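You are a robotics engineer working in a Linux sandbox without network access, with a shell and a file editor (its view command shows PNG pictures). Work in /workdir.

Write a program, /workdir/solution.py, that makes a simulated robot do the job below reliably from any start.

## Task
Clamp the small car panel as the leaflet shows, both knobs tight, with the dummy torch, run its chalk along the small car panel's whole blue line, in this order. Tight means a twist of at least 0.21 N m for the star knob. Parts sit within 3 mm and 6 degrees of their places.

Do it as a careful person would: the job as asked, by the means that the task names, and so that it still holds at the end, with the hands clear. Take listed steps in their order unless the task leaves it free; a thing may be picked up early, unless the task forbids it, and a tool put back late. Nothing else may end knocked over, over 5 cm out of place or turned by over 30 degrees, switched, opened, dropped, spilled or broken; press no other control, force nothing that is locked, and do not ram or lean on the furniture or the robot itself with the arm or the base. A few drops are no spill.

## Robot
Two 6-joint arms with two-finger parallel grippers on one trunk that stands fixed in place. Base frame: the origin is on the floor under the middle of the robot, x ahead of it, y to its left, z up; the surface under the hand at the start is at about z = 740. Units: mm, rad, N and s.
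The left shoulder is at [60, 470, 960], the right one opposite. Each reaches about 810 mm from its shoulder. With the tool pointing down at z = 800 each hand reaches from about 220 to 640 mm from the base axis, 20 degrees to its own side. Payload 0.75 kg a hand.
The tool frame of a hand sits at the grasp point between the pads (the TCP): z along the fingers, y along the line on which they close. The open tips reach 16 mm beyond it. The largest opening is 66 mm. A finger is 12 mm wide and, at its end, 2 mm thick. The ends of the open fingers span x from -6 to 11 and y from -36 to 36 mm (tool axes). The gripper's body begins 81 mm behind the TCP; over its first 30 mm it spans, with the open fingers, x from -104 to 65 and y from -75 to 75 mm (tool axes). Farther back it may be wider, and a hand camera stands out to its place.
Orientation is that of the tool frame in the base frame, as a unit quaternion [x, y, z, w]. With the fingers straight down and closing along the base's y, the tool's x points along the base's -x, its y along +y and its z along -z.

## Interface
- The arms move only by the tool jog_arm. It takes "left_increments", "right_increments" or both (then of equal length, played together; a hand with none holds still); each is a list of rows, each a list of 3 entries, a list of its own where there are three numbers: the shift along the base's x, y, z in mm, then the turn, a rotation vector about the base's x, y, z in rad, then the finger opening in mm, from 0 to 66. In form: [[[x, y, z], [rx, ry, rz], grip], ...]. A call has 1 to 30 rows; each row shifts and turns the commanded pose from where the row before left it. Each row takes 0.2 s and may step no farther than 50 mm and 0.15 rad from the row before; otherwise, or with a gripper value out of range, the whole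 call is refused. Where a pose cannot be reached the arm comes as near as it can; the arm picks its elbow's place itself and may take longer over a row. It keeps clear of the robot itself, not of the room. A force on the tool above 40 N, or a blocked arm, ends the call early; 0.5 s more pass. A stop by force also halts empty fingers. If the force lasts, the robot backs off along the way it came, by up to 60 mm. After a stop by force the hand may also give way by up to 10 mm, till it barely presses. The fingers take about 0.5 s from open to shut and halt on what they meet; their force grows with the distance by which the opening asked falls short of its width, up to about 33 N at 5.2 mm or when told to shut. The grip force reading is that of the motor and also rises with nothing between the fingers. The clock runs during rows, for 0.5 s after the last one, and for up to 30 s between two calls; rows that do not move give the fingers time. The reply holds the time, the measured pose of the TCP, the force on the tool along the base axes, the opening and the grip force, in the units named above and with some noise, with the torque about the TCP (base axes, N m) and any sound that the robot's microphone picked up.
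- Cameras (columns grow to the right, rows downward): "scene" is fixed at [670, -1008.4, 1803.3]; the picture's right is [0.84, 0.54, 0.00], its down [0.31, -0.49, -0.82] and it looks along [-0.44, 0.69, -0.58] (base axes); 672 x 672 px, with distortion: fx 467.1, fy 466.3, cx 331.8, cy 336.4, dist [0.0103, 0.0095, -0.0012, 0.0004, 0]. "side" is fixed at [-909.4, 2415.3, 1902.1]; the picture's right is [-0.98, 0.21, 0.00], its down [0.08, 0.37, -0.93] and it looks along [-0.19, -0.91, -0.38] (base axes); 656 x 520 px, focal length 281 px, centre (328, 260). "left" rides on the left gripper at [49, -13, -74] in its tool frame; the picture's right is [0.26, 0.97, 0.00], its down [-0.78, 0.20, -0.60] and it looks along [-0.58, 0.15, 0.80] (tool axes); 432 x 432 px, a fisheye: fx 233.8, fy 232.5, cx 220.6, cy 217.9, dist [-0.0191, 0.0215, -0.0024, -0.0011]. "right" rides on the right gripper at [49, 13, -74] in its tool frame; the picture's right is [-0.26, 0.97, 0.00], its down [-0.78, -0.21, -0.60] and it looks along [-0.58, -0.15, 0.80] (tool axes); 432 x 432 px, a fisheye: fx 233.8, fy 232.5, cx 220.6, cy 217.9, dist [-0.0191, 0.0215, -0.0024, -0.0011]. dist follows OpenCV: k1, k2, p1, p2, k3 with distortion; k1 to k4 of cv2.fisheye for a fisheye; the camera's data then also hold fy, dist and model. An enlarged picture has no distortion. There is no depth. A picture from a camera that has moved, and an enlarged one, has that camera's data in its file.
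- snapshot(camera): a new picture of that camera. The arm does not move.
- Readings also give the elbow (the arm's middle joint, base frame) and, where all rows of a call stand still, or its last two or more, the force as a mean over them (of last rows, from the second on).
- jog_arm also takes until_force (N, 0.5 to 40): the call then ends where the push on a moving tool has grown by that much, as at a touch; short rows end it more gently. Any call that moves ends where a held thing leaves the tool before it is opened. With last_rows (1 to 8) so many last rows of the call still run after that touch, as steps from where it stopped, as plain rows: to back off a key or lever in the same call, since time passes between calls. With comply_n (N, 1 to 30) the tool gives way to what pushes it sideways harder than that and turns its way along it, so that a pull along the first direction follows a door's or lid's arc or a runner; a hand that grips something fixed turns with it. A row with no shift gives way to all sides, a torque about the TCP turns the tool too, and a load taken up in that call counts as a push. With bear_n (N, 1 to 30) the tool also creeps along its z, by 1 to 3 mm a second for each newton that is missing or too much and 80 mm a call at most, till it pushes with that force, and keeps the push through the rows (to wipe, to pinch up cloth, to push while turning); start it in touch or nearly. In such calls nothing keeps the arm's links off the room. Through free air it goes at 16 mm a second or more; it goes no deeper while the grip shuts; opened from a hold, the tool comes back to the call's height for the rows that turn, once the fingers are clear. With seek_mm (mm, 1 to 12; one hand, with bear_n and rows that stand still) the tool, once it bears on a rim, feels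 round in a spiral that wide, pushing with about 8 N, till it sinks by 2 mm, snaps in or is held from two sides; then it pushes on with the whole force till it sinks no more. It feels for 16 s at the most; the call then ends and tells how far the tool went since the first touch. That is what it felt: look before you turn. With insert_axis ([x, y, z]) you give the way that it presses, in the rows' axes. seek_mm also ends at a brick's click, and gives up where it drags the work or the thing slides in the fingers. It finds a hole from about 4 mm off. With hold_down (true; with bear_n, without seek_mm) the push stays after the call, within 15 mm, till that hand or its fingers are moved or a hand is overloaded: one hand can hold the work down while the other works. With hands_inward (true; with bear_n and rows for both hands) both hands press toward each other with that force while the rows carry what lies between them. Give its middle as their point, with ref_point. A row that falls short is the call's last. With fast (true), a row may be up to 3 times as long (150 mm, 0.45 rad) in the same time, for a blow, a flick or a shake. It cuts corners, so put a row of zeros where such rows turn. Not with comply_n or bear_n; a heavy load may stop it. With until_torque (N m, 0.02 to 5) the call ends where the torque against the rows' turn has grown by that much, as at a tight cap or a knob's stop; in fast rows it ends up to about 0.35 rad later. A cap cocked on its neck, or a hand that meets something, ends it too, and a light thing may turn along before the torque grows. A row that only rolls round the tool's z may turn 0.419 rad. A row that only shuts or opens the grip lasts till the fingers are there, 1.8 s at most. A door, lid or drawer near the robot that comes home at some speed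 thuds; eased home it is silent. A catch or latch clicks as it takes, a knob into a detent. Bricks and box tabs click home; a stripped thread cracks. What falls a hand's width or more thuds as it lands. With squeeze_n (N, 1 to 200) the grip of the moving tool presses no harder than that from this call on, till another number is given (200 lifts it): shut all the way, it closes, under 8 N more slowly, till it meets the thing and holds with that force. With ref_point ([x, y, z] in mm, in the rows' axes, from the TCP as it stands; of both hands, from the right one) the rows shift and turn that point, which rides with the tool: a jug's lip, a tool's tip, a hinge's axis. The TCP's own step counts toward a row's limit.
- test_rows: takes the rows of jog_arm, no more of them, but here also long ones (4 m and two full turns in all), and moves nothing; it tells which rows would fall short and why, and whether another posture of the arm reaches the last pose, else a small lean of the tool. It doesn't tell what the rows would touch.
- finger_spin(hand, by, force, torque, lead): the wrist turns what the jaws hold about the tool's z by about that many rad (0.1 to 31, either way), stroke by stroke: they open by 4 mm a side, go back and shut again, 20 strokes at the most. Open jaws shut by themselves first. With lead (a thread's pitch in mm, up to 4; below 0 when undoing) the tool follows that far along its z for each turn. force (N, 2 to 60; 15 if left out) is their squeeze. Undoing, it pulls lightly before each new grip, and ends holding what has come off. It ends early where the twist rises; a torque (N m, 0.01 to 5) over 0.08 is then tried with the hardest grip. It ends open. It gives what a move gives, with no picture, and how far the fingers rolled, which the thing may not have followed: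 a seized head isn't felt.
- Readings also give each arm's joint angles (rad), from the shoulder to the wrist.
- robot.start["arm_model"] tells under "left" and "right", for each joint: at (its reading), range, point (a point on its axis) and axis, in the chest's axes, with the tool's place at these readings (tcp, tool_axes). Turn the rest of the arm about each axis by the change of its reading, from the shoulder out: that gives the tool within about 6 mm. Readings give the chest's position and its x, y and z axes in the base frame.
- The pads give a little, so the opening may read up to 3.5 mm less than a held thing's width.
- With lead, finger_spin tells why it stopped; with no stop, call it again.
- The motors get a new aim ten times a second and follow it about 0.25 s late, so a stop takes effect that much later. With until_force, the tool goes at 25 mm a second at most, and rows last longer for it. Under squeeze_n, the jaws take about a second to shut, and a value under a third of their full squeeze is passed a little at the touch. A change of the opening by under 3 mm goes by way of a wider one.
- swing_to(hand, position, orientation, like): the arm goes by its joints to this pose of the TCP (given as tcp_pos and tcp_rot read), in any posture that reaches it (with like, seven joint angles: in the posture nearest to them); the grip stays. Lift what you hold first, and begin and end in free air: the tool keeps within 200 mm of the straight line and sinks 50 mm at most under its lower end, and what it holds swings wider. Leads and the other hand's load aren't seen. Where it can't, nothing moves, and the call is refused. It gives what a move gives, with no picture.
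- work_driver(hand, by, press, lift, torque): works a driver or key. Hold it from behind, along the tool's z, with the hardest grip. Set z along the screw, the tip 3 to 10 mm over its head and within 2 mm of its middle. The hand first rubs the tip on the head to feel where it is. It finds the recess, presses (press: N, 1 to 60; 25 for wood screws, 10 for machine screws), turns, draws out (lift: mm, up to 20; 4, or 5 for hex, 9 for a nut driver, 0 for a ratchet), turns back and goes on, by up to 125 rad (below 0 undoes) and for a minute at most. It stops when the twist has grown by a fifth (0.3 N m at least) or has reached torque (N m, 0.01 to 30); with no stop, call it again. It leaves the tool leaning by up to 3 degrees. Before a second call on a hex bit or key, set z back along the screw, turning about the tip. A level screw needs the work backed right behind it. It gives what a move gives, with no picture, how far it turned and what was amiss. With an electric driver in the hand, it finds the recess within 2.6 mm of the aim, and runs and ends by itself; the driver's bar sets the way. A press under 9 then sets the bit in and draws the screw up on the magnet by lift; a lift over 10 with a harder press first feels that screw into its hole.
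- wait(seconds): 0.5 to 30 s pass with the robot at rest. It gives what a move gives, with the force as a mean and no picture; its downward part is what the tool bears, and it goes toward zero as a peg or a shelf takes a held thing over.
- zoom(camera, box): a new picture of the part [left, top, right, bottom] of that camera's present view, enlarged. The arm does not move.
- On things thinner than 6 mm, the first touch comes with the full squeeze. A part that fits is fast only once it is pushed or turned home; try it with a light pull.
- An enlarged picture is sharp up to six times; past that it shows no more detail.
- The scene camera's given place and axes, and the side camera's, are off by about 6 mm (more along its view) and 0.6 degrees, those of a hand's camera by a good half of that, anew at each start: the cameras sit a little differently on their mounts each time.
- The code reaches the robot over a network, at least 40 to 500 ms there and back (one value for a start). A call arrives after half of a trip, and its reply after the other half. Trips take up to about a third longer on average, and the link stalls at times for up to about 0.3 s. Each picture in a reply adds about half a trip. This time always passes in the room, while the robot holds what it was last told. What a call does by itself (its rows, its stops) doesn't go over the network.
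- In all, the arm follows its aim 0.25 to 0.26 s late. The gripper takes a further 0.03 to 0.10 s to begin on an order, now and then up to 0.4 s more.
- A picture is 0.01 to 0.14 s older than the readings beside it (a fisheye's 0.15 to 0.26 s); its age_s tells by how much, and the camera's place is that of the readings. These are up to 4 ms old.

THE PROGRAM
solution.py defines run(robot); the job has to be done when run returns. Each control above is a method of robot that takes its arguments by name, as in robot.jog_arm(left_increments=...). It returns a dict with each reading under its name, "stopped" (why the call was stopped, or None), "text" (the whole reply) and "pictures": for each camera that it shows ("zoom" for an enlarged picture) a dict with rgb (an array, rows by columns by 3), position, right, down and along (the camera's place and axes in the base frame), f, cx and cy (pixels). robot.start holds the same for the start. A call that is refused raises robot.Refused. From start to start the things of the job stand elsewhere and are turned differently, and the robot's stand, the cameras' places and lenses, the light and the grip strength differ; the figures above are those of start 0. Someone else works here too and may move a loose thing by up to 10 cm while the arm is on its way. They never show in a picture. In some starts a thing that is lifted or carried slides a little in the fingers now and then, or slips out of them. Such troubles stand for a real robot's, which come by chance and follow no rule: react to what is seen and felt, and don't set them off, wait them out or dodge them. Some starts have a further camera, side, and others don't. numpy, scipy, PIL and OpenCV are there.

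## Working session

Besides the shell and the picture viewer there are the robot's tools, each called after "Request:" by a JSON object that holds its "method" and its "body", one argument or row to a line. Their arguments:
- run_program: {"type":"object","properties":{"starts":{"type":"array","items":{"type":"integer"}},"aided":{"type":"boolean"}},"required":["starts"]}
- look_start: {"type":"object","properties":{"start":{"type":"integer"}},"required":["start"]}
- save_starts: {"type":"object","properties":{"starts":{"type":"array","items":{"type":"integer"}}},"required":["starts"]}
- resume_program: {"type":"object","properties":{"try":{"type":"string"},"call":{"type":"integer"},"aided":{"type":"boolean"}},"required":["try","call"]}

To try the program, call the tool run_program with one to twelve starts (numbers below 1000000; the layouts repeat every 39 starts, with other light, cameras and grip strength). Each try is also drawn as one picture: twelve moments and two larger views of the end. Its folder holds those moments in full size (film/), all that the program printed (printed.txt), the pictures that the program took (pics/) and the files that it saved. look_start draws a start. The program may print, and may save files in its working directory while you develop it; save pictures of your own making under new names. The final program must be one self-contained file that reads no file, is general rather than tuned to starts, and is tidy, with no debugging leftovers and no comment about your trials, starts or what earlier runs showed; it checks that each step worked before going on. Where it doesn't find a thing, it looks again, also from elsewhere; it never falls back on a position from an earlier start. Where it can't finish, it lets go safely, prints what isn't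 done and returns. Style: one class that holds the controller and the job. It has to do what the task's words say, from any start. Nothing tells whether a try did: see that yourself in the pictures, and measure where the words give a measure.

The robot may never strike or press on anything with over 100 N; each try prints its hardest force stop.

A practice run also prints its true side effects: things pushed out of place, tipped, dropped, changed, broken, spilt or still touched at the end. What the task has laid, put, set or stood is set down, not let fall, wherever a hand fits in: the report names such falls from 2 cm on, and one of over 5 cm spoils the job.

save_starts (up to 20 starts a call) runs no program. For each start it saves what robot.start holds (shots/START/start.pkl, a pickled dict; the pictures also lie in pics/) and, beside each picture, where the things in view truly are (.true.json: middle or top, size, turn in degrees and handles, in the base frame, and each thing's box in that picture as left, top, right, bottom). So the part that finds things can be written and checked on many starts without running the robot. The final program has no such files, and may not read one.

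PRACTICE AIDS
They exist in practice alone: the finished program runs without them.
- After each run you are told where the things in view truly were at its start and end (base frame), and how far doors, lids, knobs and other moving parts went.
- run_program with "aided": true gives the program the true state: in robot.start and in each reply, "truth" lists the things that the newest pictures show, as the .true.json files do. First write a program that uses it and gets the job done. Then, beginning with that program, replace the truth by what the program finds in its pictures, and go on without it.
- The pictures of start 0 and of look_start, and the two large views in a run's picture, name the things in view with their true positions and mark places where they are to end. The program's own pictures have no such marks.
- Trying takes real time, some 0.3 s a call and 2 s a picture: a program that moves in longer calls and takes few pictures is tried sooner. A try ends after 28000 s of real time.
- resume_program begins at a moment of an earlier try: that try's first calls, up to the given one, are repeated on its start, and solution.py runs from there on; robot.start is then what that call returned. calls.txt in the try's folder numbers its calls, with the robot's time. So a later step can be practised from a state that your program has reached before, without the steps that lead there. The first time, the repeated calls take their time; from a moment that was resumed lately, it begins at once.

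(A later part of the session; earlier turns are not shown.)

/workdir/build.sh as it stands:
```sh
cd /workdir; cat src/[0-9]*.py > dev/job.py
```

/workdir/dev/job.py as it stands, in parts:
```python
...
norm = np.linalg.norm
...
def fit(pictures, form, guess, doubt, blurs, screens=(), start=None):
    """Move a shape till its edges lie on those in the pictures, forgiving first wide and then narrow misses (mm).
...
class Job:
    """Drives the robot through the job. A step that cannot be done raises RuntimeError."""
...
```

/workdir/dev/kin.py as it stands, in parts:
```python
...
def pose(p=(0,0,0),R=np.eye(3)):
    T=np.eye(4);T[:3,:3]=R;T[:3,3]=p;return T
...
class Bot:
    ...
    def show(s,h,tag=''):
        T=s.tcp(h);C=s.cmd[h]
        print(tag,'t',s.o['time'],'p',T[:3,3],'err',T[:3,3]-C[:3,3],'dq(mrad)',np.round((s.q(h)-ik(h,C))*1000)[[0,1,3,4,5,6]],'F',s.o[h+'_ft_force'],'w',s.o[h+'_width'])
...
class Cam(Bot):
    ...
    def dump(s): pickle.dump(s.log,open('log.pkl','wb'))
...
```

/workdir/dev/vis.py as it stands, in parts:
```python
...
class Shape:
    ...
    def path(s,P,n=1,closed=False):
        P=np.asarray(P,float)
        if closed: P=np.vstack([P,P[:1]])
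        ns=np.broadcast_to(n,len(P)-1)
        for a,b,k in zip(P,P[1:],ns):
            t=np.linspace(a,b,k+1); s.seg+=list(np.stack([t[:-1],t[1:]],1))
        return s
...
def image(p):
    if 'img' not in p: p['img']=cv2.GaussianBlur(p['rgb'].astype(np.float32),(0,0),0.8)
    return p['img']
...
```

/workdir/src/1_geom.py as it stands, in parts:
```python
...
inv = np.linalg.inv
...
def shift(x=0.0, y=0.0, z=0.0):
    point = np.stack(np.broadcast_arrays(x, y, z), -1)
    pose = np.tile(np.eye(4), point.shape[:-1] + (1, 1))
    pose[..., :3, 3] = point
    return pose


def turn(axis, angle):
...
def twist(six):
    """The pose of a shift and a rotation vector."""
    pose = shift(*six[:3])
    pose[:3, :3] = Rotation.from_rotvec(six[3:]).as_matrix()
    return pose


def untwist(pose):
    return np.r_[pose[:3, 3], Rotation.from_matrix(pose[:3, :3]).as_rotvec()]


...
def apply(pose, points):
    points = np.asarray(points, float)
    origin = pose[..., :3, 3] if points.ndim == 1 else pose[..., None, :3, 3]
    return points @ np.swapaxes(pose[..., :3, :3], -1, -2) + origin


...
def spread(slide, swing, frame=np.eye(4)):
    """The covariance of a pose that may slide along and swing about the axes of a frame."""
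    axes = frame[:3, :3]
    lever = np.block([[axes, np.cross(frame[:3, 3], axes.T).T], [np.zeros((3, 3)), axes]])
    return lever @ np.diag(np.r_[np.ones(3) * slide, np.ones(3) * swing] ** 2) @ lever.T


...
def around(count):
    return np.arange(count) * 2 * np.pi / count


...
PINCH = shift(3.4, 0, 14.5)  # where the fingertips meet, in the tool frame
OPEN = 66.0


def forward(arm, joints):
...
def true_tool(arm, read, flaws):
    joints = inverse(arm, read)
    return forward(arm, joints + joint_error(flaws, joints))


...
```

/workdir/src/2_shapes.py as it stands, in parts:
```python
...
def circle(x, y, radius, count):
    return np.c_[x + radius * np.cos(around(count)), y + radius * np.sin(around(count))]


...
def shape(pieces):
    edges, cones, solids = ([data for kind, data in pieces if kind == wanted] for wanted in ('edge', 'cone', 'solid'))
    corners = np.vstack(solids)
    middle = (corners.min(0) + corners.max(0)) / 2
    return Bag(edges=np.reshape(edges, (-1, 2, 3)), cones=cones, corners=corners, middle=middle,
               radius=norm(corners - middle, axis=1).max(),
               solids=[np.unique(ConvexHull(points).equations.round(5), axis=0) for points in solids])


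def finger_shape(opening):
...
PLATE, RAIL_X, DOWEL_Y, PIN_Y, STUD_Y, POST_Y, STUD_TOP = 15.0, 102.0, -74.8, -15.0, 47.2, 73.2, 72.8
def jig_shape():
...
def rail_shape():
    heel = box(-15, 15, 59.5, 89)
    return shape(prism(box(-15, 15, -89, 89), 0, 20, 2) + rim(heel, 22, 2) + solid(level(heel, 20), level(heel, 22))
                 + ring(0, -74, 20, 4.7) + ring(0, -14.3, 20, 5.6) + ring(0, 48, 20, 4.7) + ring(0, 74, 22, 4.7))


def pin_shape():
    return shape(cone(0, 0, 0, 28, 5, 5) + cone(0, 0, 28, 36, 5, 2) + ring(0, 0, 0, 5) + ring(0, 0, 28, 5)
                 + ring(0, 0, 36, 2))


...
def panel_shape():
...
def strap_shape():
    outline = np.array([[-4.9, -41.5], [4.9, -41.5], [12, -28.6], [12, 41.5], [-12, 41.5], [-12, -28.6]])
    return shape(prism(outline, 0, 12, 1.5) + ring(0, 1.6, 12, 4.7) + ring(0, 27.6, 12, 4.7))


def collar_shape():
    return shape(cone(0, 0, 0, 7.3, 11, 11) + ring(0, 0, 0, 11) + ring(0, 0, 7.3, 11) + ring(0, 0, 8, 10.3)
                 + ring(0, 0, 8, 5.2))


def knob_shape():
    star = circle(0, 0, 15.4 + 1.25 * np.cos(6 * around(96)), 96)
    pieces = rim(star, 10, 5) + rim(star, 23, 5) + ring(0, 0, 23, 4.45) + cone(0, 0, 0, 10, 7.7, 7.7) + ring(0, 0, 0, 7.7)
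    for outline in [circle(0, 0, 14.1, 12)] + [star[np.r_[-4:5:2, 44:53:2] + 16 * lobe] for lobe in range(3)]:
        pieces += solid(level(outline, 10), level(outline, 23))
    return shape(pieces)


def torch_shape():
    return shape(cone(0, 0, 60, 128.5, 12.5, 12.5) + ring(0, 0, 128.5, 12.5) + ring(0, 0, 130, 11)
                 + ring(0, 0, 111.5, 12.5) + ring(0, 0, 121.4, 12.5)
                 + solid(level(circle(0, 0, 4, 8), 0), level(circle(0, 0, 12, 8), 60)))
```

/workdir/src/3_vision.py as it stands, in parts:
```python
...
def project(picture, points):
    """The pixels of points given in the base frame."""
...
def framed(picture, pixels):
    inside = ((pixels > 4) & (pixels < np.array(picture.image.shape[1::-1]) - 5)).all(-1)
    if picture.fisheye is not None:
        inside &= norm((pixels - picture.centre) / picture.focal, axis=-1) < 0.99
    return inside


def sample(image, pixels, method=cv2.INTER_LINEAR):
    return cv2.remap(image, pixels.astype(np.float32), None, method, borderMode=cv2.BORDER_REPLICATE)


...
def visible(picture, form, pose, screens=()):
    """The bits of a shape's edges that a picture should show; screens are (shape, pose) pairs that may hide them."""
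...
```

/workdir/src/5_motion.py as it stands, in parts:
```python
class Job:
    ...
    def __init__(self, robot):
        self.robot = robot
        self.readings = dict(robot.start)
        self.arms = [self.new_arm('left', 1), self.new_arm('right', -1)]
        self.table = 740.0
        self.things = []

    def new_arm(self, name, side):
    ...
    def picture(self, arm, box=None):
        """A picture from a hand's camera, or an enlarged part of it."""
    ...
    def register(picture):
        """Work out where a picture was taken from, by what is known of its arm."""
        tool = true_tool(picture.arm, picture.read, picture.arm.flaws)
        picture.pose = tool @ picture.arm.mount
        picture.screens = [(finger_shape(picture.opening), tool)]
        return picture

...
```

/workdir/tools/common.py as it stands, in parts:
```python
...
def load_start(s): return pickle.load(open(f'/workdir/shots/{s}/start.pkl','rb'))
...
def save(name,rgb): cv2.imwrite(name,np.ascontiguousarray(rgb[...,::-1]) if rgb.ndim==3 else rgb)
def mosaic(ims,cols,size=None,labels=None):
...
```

Request:
{"method": "run_program", "body": {
  "starts": [45,47,49,54,56,57],
  "aided": true
}}

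```text
start 45: the program ran to its end; ended at 105 s after 60 calls; force stops 0; side effects: none; picture: runs/015_start45/film.png
truly, at the start (base frame, mm): trim jig middle [455.0, 95.0, 777.0], turned -90.0 degrees; jig rail middle [382.0, 470.0, 756.0], turned 38.0 degrees; locating pin middle [289.0, -22.0, 758.0], turned -71.0 degrees; jig rail middle [305.0, 167.0, 751.0], turned 175.0 degrees; small car panel middle [516.0, 452.0, 771.0], turned -86.0 degrees; jig strap middle [389.0, -368.0, 746.0], turned 36.0 degrees; jig strap middle [319.0, -201.0, 751.0], turned -159.0 degrees; thrust collar middle [258.0, 19.0, 744.0], turned -134.0 degrees; thrust collar middle [598.0, -74.0, 744.0], turned -89.0 degrees; star knob middle [438.0, -239.0, 756.0], turned -145.0 degrees; star knob middle [300.0, -315.0, 751.0], turned 46.0 degrees; dummy torch middle [511.0, -215.0, 810.0], turned -90.0 degrees; blue clamp tray middle [427.0, -176.0, 772.0], turned -90.0 degrees; black plug middle [493.0, -495.0, 749.0], turned -90.0 degrees; black hose middle [358.0, -545.0, 744.0]
truly, at the end (base frame, mm): trim jig middle [455.0, 95.0, 777.0], turned -90.0 degrees; jig rail middle [382.0, 470.0, 756.0], turned 38.0 degrees; locating pin middle [289.0, -22.0, 758.0], turned -71.0 degrees; jig rail middle [305.0, 167.0, 751.0], turned 175.0 degrees; locating pin middle [457.0, 363.0, 763.0], turned -179.0 degrees; small car panel middle [516.0, 452.0, 771.0], turned -86.0 degrees; jig strap middle [389.0, -368.0, 746.0], turned 36.0 degrees; jig strap middle [319.0, -201.0, 751.0], turned -159.0 degrees; thrust collar middle [258.0, 19.0, 744.0], turned -134.0 degrees; thrust collar middle [598.0, -74.0, 744.0], turned -89.0 degrees; star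 knob middle [438.0, -239.0, 756.0], turned -145.0 degrees; star knob middle [300.0, -315.0, 751.0], turned 46.0 degrees; dummy torch middle [511.0, -215.0, 810.0], turned -90.0 degrees; black hose middle [358.0, -545.0, 744.0]; blue panel tray middle [417.0, 445.0, 749.0], turned -86.0 degrees; black plug middle [493.0, -495.0, 749.0], turned -90.0 degrees

start 47: the program ran to its end; ended at 87 s after 60 calls; force stops 0; side effects: none; picture: runs/015_start47/film.png
truly, at the start (base frame, mm): trim jig middle [620.0, 81.0, 777.0], turned 88.0 degrees; jig rail middle [490.0, 490.0, 756.0], turned -87.0 degrees; locating pin middle [600.0, 261.0, 758.0], turned 145.0 degrees; jig rail middle [493.0, 415.0, 756.0], turned -87.0 degrees; locating pin middle [412.0, 343.0, 763.0], turned -99.0 degrees; small car panel middle [641.0, 427.0, 771.0], turned -87.0 degrees; jig strap middle [358.0, -240.0, 746.0], turned -172.0 degrees; jig strap middle [465.0, -195.0, 751.0], turned -90.0 degrees; thrust collar middle [480.0, -34.0, 744.0], turned 5.0 degrees; thrust collar middle [365.0, 8.0, 744.0], turned 137.0 degrees; star knob middle [636.0, -139.0, 756.0], turned 119.0 degrees; star knob middle [714.0, -260.0, 751.0], turned 50.0 degrees; dummy torch middle [610.0, -229.0, 810.0], turned -90.0 degrees; blue clamp tray middle [526.0, -190.0, 772.0], turned -90.0 degrees; blue panel tray middle [541.0, 422.0, 749.0], turned -87.0 degrees; black hose middle [458.0, -545.0, 744.0]
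truly, at the end (base frame, mm): trim jig middle [620.0, 81.0, 777.0], turned 88.0 degrees; jig rail middle [490.0, 490.0, 756.0], turned -87.0 degrees; locating pin middle [600.0, 261.0, 758.0], turned 145.0 degrees; jig rail middle [493.0, 415.0, 756.0], turned -87.0 degrees; small car panel middle [641.0, 427.0, 771.0], turned -87.0 degrees; jig strap middle [358.0, -240.0, 746.0], turned -172.0 degrees; jig strap middle [465.0, -195.0, 751.0], turned -90.0 degrees; thrust collar middle [480.0, -34.0, 744.0], turned 5.0 degrees; thrust collar middle [365.0, 8.0, 744.0], turned 137.0 degrees; star knob middle [636.0, -139.0, 756.0], turned 119.0 degrees; star knob middle [714.0, -260.0, 751.0], turned 50.0 degrees; dummy torch middle [610.0, -229.0, 810.0], turned -90.0 degrees; black hose middle [458.0, -545.0, 744.0]; blue panel tray middle [541.0, 422.0, 749.0], turned -87.0 degrees; black plug middle [593.0, -495.0, 749.0], turned -90.0 degrees; black plug middle [593.0, -595.0, 749.0], turned -90.0 degrees

start 49: the program ran to its end; ended at 91 s after 60 calls; force stops 0; side effects: none; picture: runs/015_start49/film.png
truly, at the start (base frame, mm): trim jig middle [440.0, 45.0, 777.0], turned -88.0 degrees; jig rail middle [439.0, 446.0, 756.0], turned -93.0 degrees; locating pin middle [316.0, 376.0, 758.0], turned 28.0 degrees; jig rail middle [435.0, 372.0, 756.0], turned -93.0 degrees; locating pin middle [496.0, 499.0, 763.0], turned 92.0 degrees; small car panel middle [583.0, 368.0, 771.0], turned -93.0 degrees; jig strap middle [377.0, -407.0, 746.0], turned -60.0 degrees; jig strap middle [601.0, -364.0, 746.0], turned 80.0 degrees; thrust collar middle [487.0, -369.0, 744.0], turned 147.0 degrees; thrust collar middle [293.0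, -115.0, 744.0], turned 3.0 degrees; star knob middle [645.0, -220.0, 751.0], turned -46.0 degrees; star knob middle [623.0, -96.0, 751.0], turned -36.0 degrees; dummy torch middle [554.0, -275.0, 810.0], turned -90.0 degrees; blue clamp tray middle [470.0, -235.0, 772.0], turned -90.0 degrees; blue panel tray middle [483.0, 374.0, 749.0], turned -93.0 degrees
truly, at the end (base frame, mm): trim jig middle [440.0, 45.0, 777.0], turned -88.0 degrees; jig rail middle [439.0, 446.0, 756.0], turned -93.0 degrees; locating pin middle [316.0, 376.0, 758.0], turned 28.0 degrees; jig rail middle [435.0, 372.0, 756.0], turned -93.0 degrees; locating pin middle [496.0, 499.0, 763.0], turned 92.0 degrees; small car panel middle [583.0, 368.0, 771.0], turned -93.0 degrees; jig strap middle [377.0, -407.0, 746.0], turned -60.0 degrees; jig strap middle [601.0, -364.0, 746.0], turned 80.0 degrees; thrust collar middle [487.0, -369.0, 744.0], turned 147.0 degrees; thrust collar middle [293.0, -115.0, 744.0], turned 3.0 degrees; star knob middle [645.0, -220.0, 751.0], turned -46.0 degrees; star knob middle [623.0, -96.0, 751.0], turned -36.0 degrees; dummy torch middle [554.0, -275.0, 810.0], turned -90.0 degrees; black hose middle [408.0, -595.0, 744.0]; blue panel tray middle [483.0, 374.0, 749.0], turned -93.0 degrees; black plug middle [543.0, -545.0, 749.0], turned -90.0 degrees

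start 54: the program ran to its end; ended at 97 s after 60 calls; force stops 0; side effects: none; picture: runs/015_start54/film.png
truly, at the start (base frame, mm): trim jig middle [526.0, -58.0, 777.0], turned -95.0 degrees; jig rail middle [360.0, 8.0, 751.0], turned -175.0 degrees; locating pin middle [320.0, -142.0, 758.0], turned -110.0 degrees; jig rail middle [451.0, 327.0, 756.0], turned 24.0 degrees; locating pin middle [494.0, 211.0, 763.0], turned 37.0 degrees; small car panel middle [586.0, 286.0, 771.0], turned -90.0 degrees; jig strap middle [562.0, -474.0, 746.0], turned 86.0 degrees; jig strap middle [647.0, -334.0, 746.0], turned -92.0 degrees; thrust collar middle [293.0, -245.0, 744.0], turned 152.0 degrees; thrust collar middle [305.0, -179.0, 744.0], turned 94.0 degrees; star knob middle [383.0, -522.0, 751.0], turned -38.0 degrees; star knob middle [654.0, -262.0, 751.0], turned -33.0 degrees; dummy torch middle [554.0, -375.0, 810.0], turned -90.0 degrees; blue clamp tray middle [470.0, -335.0, 772.0], turned -90.0 degrees; black plug middle [543.0, -645.0, 749.0], turned -90.0 degrees; black hose middle [408.0, -695.0, 744.0]
truly, at the end (base frame, mm): trim jig middle [526.0, -58.0, 777.0], turned -95.0 degrees; jig rail middle [360.0, 8.0, 751.0], turned -175.0 degrees; locating pin middle [320.0, -142.0, 758.0], turned -110.0 degrees; jig rail middle [451.0, 327.0, 756.0], turned 24.0 degrees; locating pin middle [494.0, 211.0, 763.0], turned 37.0 degrees; small car panel middle [586.0, 286.0, 771.0], turned -90.0 degrees; jig strap middle [562.0, -474.0, 746.0], turned 86.0 degrees; jig strap middle [647.0, -334.0, 746.0], turned -92.0 degrees; thrust collar middle [293.0, -245.0, 744.0], turned 152.0 degrees; thrust collar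 middle [305.0, -179.0, 744.0], turned 94.0 degrees; star knob middle [383.0, -522.0, 751.0], turned -38.0 degrees; star knob middle [654.0, -262.0, 751.0], turned -33.0 degrees; dummy torch middle [554.0, -375.0, 810.0], turned -90.0 degrees; blue clamp tray middle [470.0, -335.0, 772.0], turned -90.0 degrees; black hose middle [408.0, -695.0, 744.0]; blue panel tray middle [486.0, 287.0, 749.0], turned -90.0 degrees

start 56: the program ran to its end; ended at 90 s after 60 calls; force stops 0; side effects: none; picture: runs/015_start56/film.png
truly, at the start (base frame, mm): trim jig middle [511.0, 88.0, 777.0], turned -1.0 degrees; jig rail middle [430.0, 507.0, 756.0], turned -96.0 degrees; locating pin middle [373.0, 563.0, 763.0], turned -103.0 degrees; jig rail middle [383.0, 235.0, 751.0], turned 87.0 degrees; small car panel middle [569.0, 421.0, 771.0], turned -96.0 degrees; jig strap middle [315.0, 0.0, 746.0], turned -174.0 degrees; jig strap middle [469.0, -162.0, 751.0], turned 73.0 degrees; thrust collar middle [492.0, -291.0, 744.0], turned -116.0 degrees; thrust collar middle [553.0, -338.0, 744.0], turned -154.0 degrees; star knob middle [334.0, -355.0, 751.0], turned -93.0 degrees; star knob middle [357.0, -127.0, 756.0], turned 111.0 degrees; dummy torch middle [508.0, -225.0, 810.0], turned -91.0 degrees; blue clamp tray middle [424.0, -183.0, 772.0], turned -91.0 degrees; black hose middle [408.0, -545.0, 744.0]; black plug middle [543.0, -595.0, 749.0], turned -90.0 degrees
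truly, at the end (base frame, mm): trim jig middle [511.0, 88.0, 777.0], turned -1.0 degrees; jig rail middle [430.0, 507.0, 756.0], turned -96.0 degrees; jig rail middle [383.0, 235.0, 751.0], turned 87.0 degrees; small car panel middle [569.0, 421.0, 771.0], turned -96.0 degrees; jig strap middle [315.0, 0.0, 746.0], turned -174.0 degrees; jig strap middle [469.0, -162.0, 751.0], turned 73.0 degrees; thrust collar middle [492.0, -291.0, 744.0], turned -116.0 degrees; thrust collar middle [553.0, -338.0, 744.0], turned -154.0 degrees; star knob middle [334.0, -355.0, 751.0], turned -93.0 degrees; star knob middle [357.0, -127.0, 756.0], turned 111.0 degrees; dummy torch middle [508.0, -225.0, 810.0], turned -91.0 degrees; black hose middle [408.0, -545.0, 744.0]; blue panel tray middle [470.0, 432.0, 749.0], turned -96.0 degrees; black plug middle [543.0, -495.0, 749.0], turned -90.0 degrees; black plug middle [543.0, -595.0, 749.0], turned -90.0 degrees; blue clamp tray middle [424.0, -183.0, 772.0], turned -91.0 degrees

start 57: the program ran to its end; ended at 82 s after 60 calls; force stops 0; side effects: none; picture: runs/015_start57/film.png
truly, at the start (base frame, mm): trim jig middle [524.0, -9.0, 777.0], turned 19.0 degrees; jig rail middle [431.0, 373.0, 756.0], turned -85.0 degrees; locating pin middle [322.0, 83.0, 758.0], turned -94.0 degrees; jig rail middle [437.0, 299.0, 756.0], turned -85.0 degrees; locating pin middle [299.0, -81.0, 758.0], turned -38.0 degrees; small car panel middle [584.0, 315.0, 771.0], turned -85.0 degrees; jig strap middle [353.0, -465.0, 746.0], turned -90.0 degrees; jig strap middle [475.0, -457.0, 746.0], turned 69.0 degrees; thrust collar middle [498.0, -200.0, 749.0], turned 97.0 degrees; thrust collar middle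 [309.0, -348.0, 744.0], turned 39.0 degrees; star knob middle [443.0, -269.0, 756.0], turned 27.0 degrees; star knob middle [664.0, -227.0, 751.0], turned -98.0 degrees; dummy torch middle [567.0, -316.0, 810.0], turned -91.0 degrees; blue clamp tray middle [484.0, -274.0, 772.0], turned -91.0 degrees; black plug middle [543.0, -595.0, 749.0], turned -90.0 degrees; blue panel tray middle [484.0, 307.0, 749.0], turned -85.0 degrees
truly, at the end (base frame, mm): trim jig middle [524.0, -9.0, 777.0], turned 19.0 degrees; jig rail middle [431.0, 373.0, 756.0], turned -85.0 degrees; locating pin middle [322.0, 83.0, 758.0], turned -94.0 degrees; jig rail middle [437.0, 299.0, 756.0], turned -85.0 degrees; locating pin middle [299.0, -81.0, 758.0], turned -38.0 degrees; small car panel middle [584.0, 315.0, 771.0], turned -85.0 degrees; jig strap middle [353.0, -465.0, 746.0], turned -90.0 degrees; jig strap middle [475.0, -457.0, 746.0], turned 69.0 degrees; thrust collar middle [498.0, -200.0, 749.0], turned 97.0 degrees; thrust collar middle [309.0, -348.0, 744.0], turned 39.0 degrees; star knob middle [443.0, -269.0, 756.0], turned 27.0 degrees; star knob middle [664.0, -227.0, 751.0], turned -98.0 degrees; dummy torch middle [567.0, -316.0, 810.0], turned -91.0 degrees; black hose middle [408.0, -645.0, 744.0]; blue panel tray middle [484.0, 307.0, 749.0], turned -85.0 degrees; blue clamp tray middle [484.0, -274.0, 772.0], turned -91.0 degrees
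```

```bash
cd /workdir; cat > src/4_maps.py <<'E'
# ---------------------------------------------------------------- the bench from above

CELL = 2.0
MAP_X, MAP_Y = np.meshgrid(np.arange(180, 900, CELL), np.arange(-700, 720, CELL))


def cell_of(points):
    """The map's (row, column) indices of points."""
    index = np.round((np.asarray(points)[..., :2] - [MAP_X[0, 0], MAP_Y[0, 0]]) / CELL).astype(int)
    return np.clip(index[..., 1], 0, MAP_X.shape[0] - 1), np.clip(index[..., 0], 0, MAP_X.shape[1] - 1)


def open_view(picture):
    """1 for the pixels that the fingers leave free."""
    rows, columns = picture.image.shape[:2]
    mask = framed(picture, np.dstack(np.meshgrid(range(columns), range(rows)))).astype(np.uint8)
    fingers, tool = picture.screens[0]
    for corners in fingers.hulls:
        cv2.fillConvexPoly(mask, cv2.convexHull(project(picture, apply(tool, corners)).astype(np.int32)), 0)
    return cv2.erode(mask, np.ones((5, 5), np.uint8)).astype(np.float32)


def from_above(picture, layers, z):
    """Layers of a picture laid out on the map at a height, and how well the picture shows each cell."""
    points = np.dstack([MAP_X, MAP_Y, np.full(MAP_X.shape, z)])
    pixels = project(picture, points)
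    rays = picture.pose[:3, 3] - points
    return sample(layers, pixels), sample(open_view(picture), pixels) * (rays[..., 2] / norm(rays, axis=2)) ** 4


def overlay(pictures, layers, z):
    views = [from_above(picture, layer, z) for picture, layer in zip(pictures, layers)]
    total = sum(np.atleast_3d(values) * weight[..., None] for values, weight in views)
    return total / (sum(weight for _, weight in views)[..., None] + 0.01)


E
sed -i 's/cones=cones, corners=corners, middle=middle,/cones=cones, hulls=solids, corners=corners, middle=middle,/' src/2_shapes.py; sh build.sh
cat > tools/off.py <<'E'
import sys,time; sys.path[:0]=['/workdir/dev','/workdir/tools']
from common import *; from job import *
np.set_printoptions(precision=2,suppress=True,linewidth=200)
def revive(p):
    p.image=cv2.GaussianBlur(np.float32(p.rgb),(0,0),0.8); p.grain=None; return Job.register(p)
def load(d):
    L,arms,tr=pickle.load(open(d+'/log.pkl','rb'))
    class R: start=load_start(0)
    j=Job(R); j.arms=arms
    return j,[revive(p) for p in L],tr
SETS=sorted(glob.glob('/workdir/runs/01[45]_*'))
def true_pose(t): return shift(*t['centre'][:2],t['foot_top_z'][0])@turn(Z,np.radians(t['yaw']))
def draw(p,items,scale=1.5,screens=()):
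    im=cv2.resize(p.rgb,None,fx=scale,fy=scale,interpolation=cv2.INTER_CUBIC)
    for k,(f,T) in enumerate(items):
        for x,y in (visible(p,f,T,[x for j,x in enumerate(items) if j!=k]+list(screens)).pixels+0.5)*scale-0.5: cv2.circle(im,(int(round(x*16)),int(round(y*16))),9,[(0,255,0),(255,0,255),(0,255,255)][k%3],-1,cv2.LINE_AA,4)
    return im
E
cat > tools/t1.py <<'E'
from off import *
ims=[]
for d in SETS:
    j,L,tr=load(d); P=[p for p in L if p.tag=='survey']; t=time.time()
    ims.append(overlay(P,[p.image for p in P],750).astype(np.uint8)[::-1]); print(time.time()-t,[(t['centre'],t.get('yaw')) for t in tr if 'leaf' in t['name']])
save('tmp/a.png',mosaic(ims,7,(216,426)))
E
python3 tools/t1.py
```

```text
0.3569474220275879 [([758.0, -101.0, 873.0], -86.0)]
0.29899168014526367 [([763.0, 206.0, 873.0], -75.0)]
0.30315089225769043 [([890.0, 117.0, 873.0], -95.0)]
0.29665613174438477 [([774.0, 139.0, 873.0], -87.0)]
0.2965528964996338 [([805.0, -178.0, 873.0], -89.0)]
0.2943599224090576 [([796.0, 86.0, 873.0], -90.0)]
0.30579590797424316 [([845.0, 24.0, 873.0], -91.0)]
```

View /workdir/tmp/a.png

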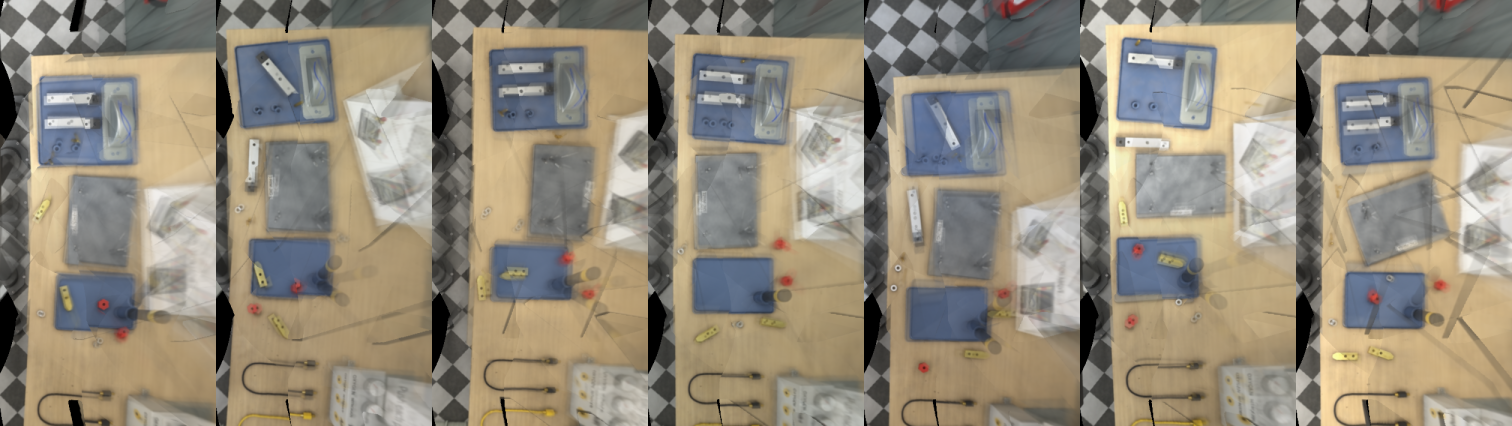

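```bash
cd /workdir; cat >> src/2_shapes.py <<'E'
SHAPES = dict(jig=jig_shape(), rail=rail_shape(), pin=pin_shape(), panel=panel_shape(), strap=strap_shape(),
              collar=collar_shape(), knob=knob_shape(), torch=torch_shape())


E
cat >> src/4_maps.py <<'E'
def tint(colours):
    """Log ratios of red to green and of green to blue, and log brightness."""
    red, green, blue = np.moveaxis(np.log(colours + 8), -1, 0)
    return np.stack([red - green, green - blue, (red + green + blue) / 3], -1)


def patch(width, length, yaw, size):
    """A map kernel that is 1 inside a turned rectangle."""
    x, y = np.meshgrid(*[np.arange(-size, size + 1) * CELL] * 2)
    across, along = x * np.cos(yaw) + y * np.sin(yaw), y * np.cos(yaw) - x * np.sin(yaw)
    return np.float32((np.abs(across) <= width / 2) & (np.abs(along) <= length / 2))


def rectangles(mask, width, length, border, count):
    """The poses (at height 0) where a rectangle best fills a mask while a border round it stays out."""
    size = int((np.hypot(width, length) / 2 + 1.5 * border) / CELL)
    yaws = around(72)[:36] if width != length else [0.0]
    best, best_yaw = np.full(mask.shape, -1.0), np.zeros(mask.shape)
    for yaw in yaws:
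        inner = patch(width, length, yaw, size)
        outer = patch(width + 2 * border, length + 2 * border, yaw, size) - inner
        score = cv2.filter2D(np.float32(mask), -1, inner / inner.sum() - outer / outer.sum())
        best_yaw[score > best] = yaw
        best = np.maximum(best, score)
    poses = []
    while len(poses) < count and best.max() > 0.15:
        cell = np.unravel_index(best.argmax(), best.shape)
        poses.append(shift(MAP_X[cell], MAP_Y[cell]) @ turn(Z, best_yaw[cell]))
        local = apply(inv(poses[-1]), np.dstack([MAP_X, MAP_Y, 0 * MAP_X]))
        best[(np.abs(local[..., 0]) < width) & (np.abs(local[..., 1]) < max(0.7 * length, width))] = 0
    return poses


E
cat > src/6_calib.py <<'E'
    # ------------------------------------------------------------ calibration

    @staticmethod
    def find_mount(arm, pictures):
        """Find where a camera sits on its hand from where the fingertips show."""
        nominal = arm.mount
        doubt = spread(3, 0.005, nominal)
        hand = np.eye(4)
        for blurs, trust in (((6, 4, 2.5, 1.5), 0.2), ((2, 1, 0.5, 0.2), 1)):
            stiffness, pull = inv(doubt), np.zeros(6)
            for picture in pictures:
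                view = Bag(**{**vars(picture), 'pose': nominal, 'screens': []})
                result = fit([view], finger_shape(picture.opening), np.eye(4), doubt, blurs, start=hand)
                weight = trust * result.score ** 8
                stiffness += weight * (inv(result.doubt) - inv(doubt))
                pull += weight * inv(result.doubt) @ untwist(result.pose)
            hand = twist(np.linalg.solve(stiffness, pull))
        arm.mount = inv(hand) @ nominal

    def sight_jig(self, picture, jig):
        """Fit the jig in a picture, allowing for what is still unknown about the arm and about its place."""
        arm = self.register(picture).arm
        tool = picture.pose @ inv(arm.mount)
        first = 8 * self.arms.index(arm)
        effect = np.zeros((6, 20))
        effect[[0, 1, 2, 5], range(16, 20)] = 1
        for column, other in enumerate(true_tool(arm, picture.read, arm.flaws + 1e-5 * np.eye(8))):
            effect[:, first + column] = untwist(inv(jig) @ tool @ inv(other) @ jig) / 1e-5
        doubt = effect @ self.doubt @ effect.T + spread(1, 0.005, inv(jig) @ tool)
        blur = np.clip(2 * np.sqrt(doubt[0, 0] + doubt[1, 1]), 4, 16)
        result = fit([picture], SHAPES['jig'], jig, doubt, np.geomspace(blur, 0.8, 8))
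        result.effect, result.prior, result.guess = effect, doubt, jig
        return result

    def learn(self, sight):
        """Improve both arms' flaws and the jig's pose by one sight of the jig (a Kalman update)."""
        gain = self.doubt @ sight.effect.T @ inv(sight.prior)
        change = gain @ untwist(inv(sight.guess) @ sight.pose)
        self.doubt = self.doubt - gain @ (sight.prior - sight.doubt) @ gain.T
        for arm, part in zip(self.arms, change[:16].reshape(2, 8)):
            arm.flaws = arm.flaws + part
        self.jig = sight.guess @ shift(*change[16:19]) @ turn(Z, change[19])

    def view_of(self, picture, kind, pose):
        """How much of a thing's edges a picture shows, in pixels."""
        return 3 * visible(picture, SHAPES[kind], pose).weight.sum()

    def find_jig(self, pictures):
        """Look for a grey plate of the jig's size, and take it if the jig's edges are there."""
        grey = [np.float32(norm(tint(picture.image)[..., :2], axis=2) < 0.16) for picture in pictures]
        mask = overlay(pictures, grey, self.table + PLATE)[..., 0]
        sights = []
        for place in rectangles(mask, 300, 210, 30, 2):
            place = shift(z=self.table) @ place
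            for picture in sorted(pictures, key=lambda picture: -self.view_of(picture, 'jig', place))[:2]:
                sights += [self.sight_jig(picture, place @ turn(Z, yaw)) for yaw in (0, np.pi)]
        self.trace('jig', [round(s.score, 2) for s in sights])  #DBG
        best = max(sights, key=lambda sight: sight.score, default=None)
        if best is None or best.score < 0.55:
            return False
        self.learn(best)
        return True

    def calibrate(self, picture):
        if self.view_of(self.register(picture), 'jig', self.jig) > 350:
            sight = self.sight_jig(picture, self.jig)
            miss = untwist(inv(self.jig) @ sight.pose)
            self.trace('calib', picture.arm.name, round(sight.score, 2), int(sight.found), round(miss @ inv(sight.prior) @ miss, 1), miss * [1, 1, 1, 1e3, 1e3, 1e3])  #DBG
            if sight.score > 0.55 and miss @ inv(sight.prior) @ miss < 30:
                self.learn(sight)

    def trace(self, *words):  #DBG
        print(*words)  #DBG

E
python3 - <<'E'
s=open('/workdir/src/5_motion.py').read()
s=s.replace("        self.things = []\n","""        self.jig = None
        self.doubt = np.diag(np.r_[FLAWS, FLAWS, 20, 20, 2, 0.06] ** 2)
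        self.things = []
""")
open('/workdir/src/5_motion.py','w').write(s)
s=open('/workdir/src/1_geom.py').read()
s=s.replace("OPEN = 66.0\n","OPEN = 66.0\nFLAWS = [0.018, 0.012, 0.012, 0.04, 0.04, 0.045, 0.02, 0.04]  # usual sizes of what joint_error takes\n")
open('/workdir/src/1_geom.py','w').write(s)
s=open('/workdir/src/6_calib.py').read()
s=s.replace("8 * self.arms.index(arm)","0 if arm is self.arms[0] else 8")
open('/workdir/src/6_calib.py','w').write(s)
E
sh build.sh; cat > tools/t1.py <<'E'
from off import *
ims=[]
for d in SETS:
    j,L,tr=load(d); t=time.time(); out=[]
    j.trace=lambda *w: out.append(w[1] if w[0]=='jig' else '%.2f/%d/%d'%w[2:5])
    for arm in j.arms:
        P=[p for p in L if p.arm is arm]; M=arm.mount
        j.find_mount(arm,[p for p in P if p.tag!='jig']); out.append(untwist(inv(M)@arm.mount)*[1,1,1,100,100,100])
        for p in P: j.register(p)
        S=[p for p in P if p.tag=='survey']
        if j.jig is None: assert j.find_jig(S),out
        for p in sorted(S,key=lambda p:-j.view_of(p,'jig',j.jig))+[p for p in P if p.tag=='jig']: j.calibrate(p)
    J=[t for t in tr if t['name']=='trim jig'][0]
    print(d[-2:],'%.1fs'%(time.time()-t),*out); print('   ',untwist(inv(true_pose(J))@j.jig),[a.flaws*1000 for a in j.arms])
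    ims.append(overlay([j.register(p) for p in L if p.tag!='fing'],[p.image for p in L if p.tag!='fing'],752).astype(np.uint8)[::-1])
    for p in L: p.image=p.screens=p.grain=None
    pickle.dump((L,j.arms,tr,j.jig),open(d+'/cal.pkl','wb'))
save('tmp/a.png',mosaic(ims[:4],4))
E
python3 tools/t1.py | sed 's/np.float64//g'
```

```text
39 2.4s [ 1.46  1.63  0.18  0.35  0.25 -0.31] [(0.17), (0.52), (0.25), (0.23), (0.56), (0.76), (0.6), (0.77)] 0.75/325/2 0.77/294/0 0.81/207/1 0.78/198/1 0.75/321/2 0.78/334/1 0.73/282/11 0.78/338/1 0.76/305/3 [ 0.05 -0.54 -2.94  0.21  0.6   0.38] 0.73/293/2 0.75/281/0 0.75/177/1 0.80/197/0 0.76/284/1 0.75/295/1 0.72/262/2 0.76/324/1 0.73/293/0
    [-5.43 -1.51  0.29  0.    0.    0.02] [array([ 19.88,   2.53,  -7.02, -11.42,  58.26,  47.98,   3.56,   2.59]), array([ 11.6 ,   1.32, -10.14,   7.25,  -5.49, -55.2 ,   1.74,  -0.61])]
45 2.3s [ 1.9   0.35  3.26 -0.02 -0.   -0.14] [(0.62), (0.83), (0.52), (0.72), (0.21), (0.2), (0.29), (0.31)] 0.72/231/1 0.83/265/0 0.74/225/1 0.62/154/13 0.77/358/1 0.70/309/20 0.72/308/1 0.75/298/7 0.71/289/34 [ 1.18 -2.26 -4.38  0.14  0.8  -0.1 ] 0.76/299/1 0.81/276/4 0.80/116/4 0.80/336/10 0.78/324/6 0.73/321/3 0.77/327/5 0.78/345/5
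    [-0.02  0.49  0.36  0.    0.   -0.  ] [array([-10.55,  -7.45,   1.64,  18.26, -11.88,  25.71,  12.3 ,  10.71]), array([  6.15,   1.62,   1.45, -19.22,  -0.59, -49.42,  -3.33,   2.71])]
47 2.5s [ 0.92  1.46 -3.66 -0.23 -0.32  0.04] [(0.7), (0.52), (0.71), (0.6), (0.22), (0.21), (0.25), (0.21)] 0.70/282/10 0.71/276/3 0.71/233/10 0.76/172/11 0.78/358/13 0.75/362/34 0.79/385/5 0.76/295/9 0.73/305/19 [-2.07  2.25  1.02 -0.37 -0.37 -0.21] 0.74/254/3 0.75/196/3 0.67/182/5 0.69/110/3 0.79/316/9 0.71/278/2 0.75/321/0 0.76/322/3 0.75/341/2
    [-0.51 -4.03  1.12  0.    0.    0.01] [array([ -5.92,   1.55,   3.76,   5.04, -17.18, -29.19,  -5.79,  -6.97]), array([ 14.35,   0.47,  -2.4 , -37.38, -20.81, -18.7 ,   3.35, -10.35])]
49 2.4s [-2.65 -3.68  4.52 -0.18 -0.11  0.16] [(0.63), (0.86), (0.59), (0.79), (0.3), (0.3), (0.23), (0.23)] 0.86/378/0 0.79/262/2 0.82/236/1 0.79/179/7 0.81/349/3 0.82/361/4 0.79/352/5 0.79/336/4 0.78/319/11 [-1.37 -2.56 -2.78  0.44  0.05 -0.02] 0.82/324/4 0.75/270/1 0.82/146/1 0.81/122/7 0.79/330/2 0.80/304/4 0.76/318/5 0.77/336/1 0.81/369/1
    [2.02 2.57 0.84 0.   0.   0.01] [array([ 23.93,  -1.35,   0.77, -54.87,  -5.22,  16.36,   1.42,   0.65]), array([ 19.85,  -7.57,   0.46, -45.55, -28.57,  36.27,  -4.06,  14.88])]
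54 2.4s [ 0.79 -0.73  1.87 -0.2  -0.4   0.51] [(0.6), (0.75), (0.55), (0.74), (0.18), (0.2), (0.41), (0.36)] 0.75/337/0 0.73/260/1 0.79/164/9 0.79/97/6 0.76/325/3 0.77/351/3 0.76/328/2 0.77/301/1 0.78/328/2 [ 0.35  0.84  0.29 -0.31 -0.22 -0.38] 0.74/324/9 0.74/254/2 0.78/236/4 0.81/183/3 0.78/316/1 0.75/279/4 0.74/314/4 0.74/326/2 0.78/373/1
    [-5.85 -0.46 -0.57  0.    0.    0.01] [array([-11.24,   1.25,   3.58,  62.66,  19.35,  17.99,  -0.17,  -4.55]), array([ 35.76,   6.98,  -6.71, -61.17, -12.79,  26.1 ,   3.88, -22.8 ])]
56 2.4s [-1.29 -0.01 -2.03 -0.65 -0.26  0.19] [(0.82), (0.62), (0.8), (0.54), (0.21), (0.37), (0.46), (0.34)] 0.82/292/0 0.80/265/4 0.83/265/1 0.87/210/3 0.80/316/0 0.85/373/2 0.79/291/0 0.81/333/2 0.86/337/3 [-1.82 -3.44 -0.32  0.6   0.11  0.23] 0.77/297/5 0.80/250/7 0.77/117/2 0.81/124/2 0.82/334/4 0.72/343/10 0.73/328/5 0.82/370/3 0.74/300/4
    [-3.66 -4.99  0.63  0.    0.   -0.  ] [array([ -1.34,  -7.64,   1.01, -32.59,  -3.86,  45.25,  -2.92,  14.03]), array([-21.84, -15.26,   9.52,  28.04,  35.04,  26.89,  -0.22,  36.58])]
57 2.4s [-4.77  1.36  2.24 -0.12  0.1  -0.47] [(0.85), (0.66), (0.79), (0.57), (0.16), (0.2), (0.3), (0.29)] 0.85/373/0 0.79/306/1 0.77/137/2 0.78/142/4 0.81/281/2 0.84/357/0 0.74/323/0 0.79/382/1 0.84/344/3 [-1.2   3.8   5.15 -0.5   0.46 -0.34] 0.75/315/1 0.79/258/1 0.74/175/2 0.75/125/1 0.72/287/1 0.81/311/3 0.80/282/0 0.78/323/1 0.80/316/0
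    [ 3.73 -0.41 -0.28  0.    0.    0.01] [array([ -1.34,  -5.26,   1.91,   5.83, -20.59, -29.96,   3.58,   9.97]), array([-10.64,  -1.07,   1.54,  26.5 , -17.28,  -6.02,  -4.67,   8.13])]
```

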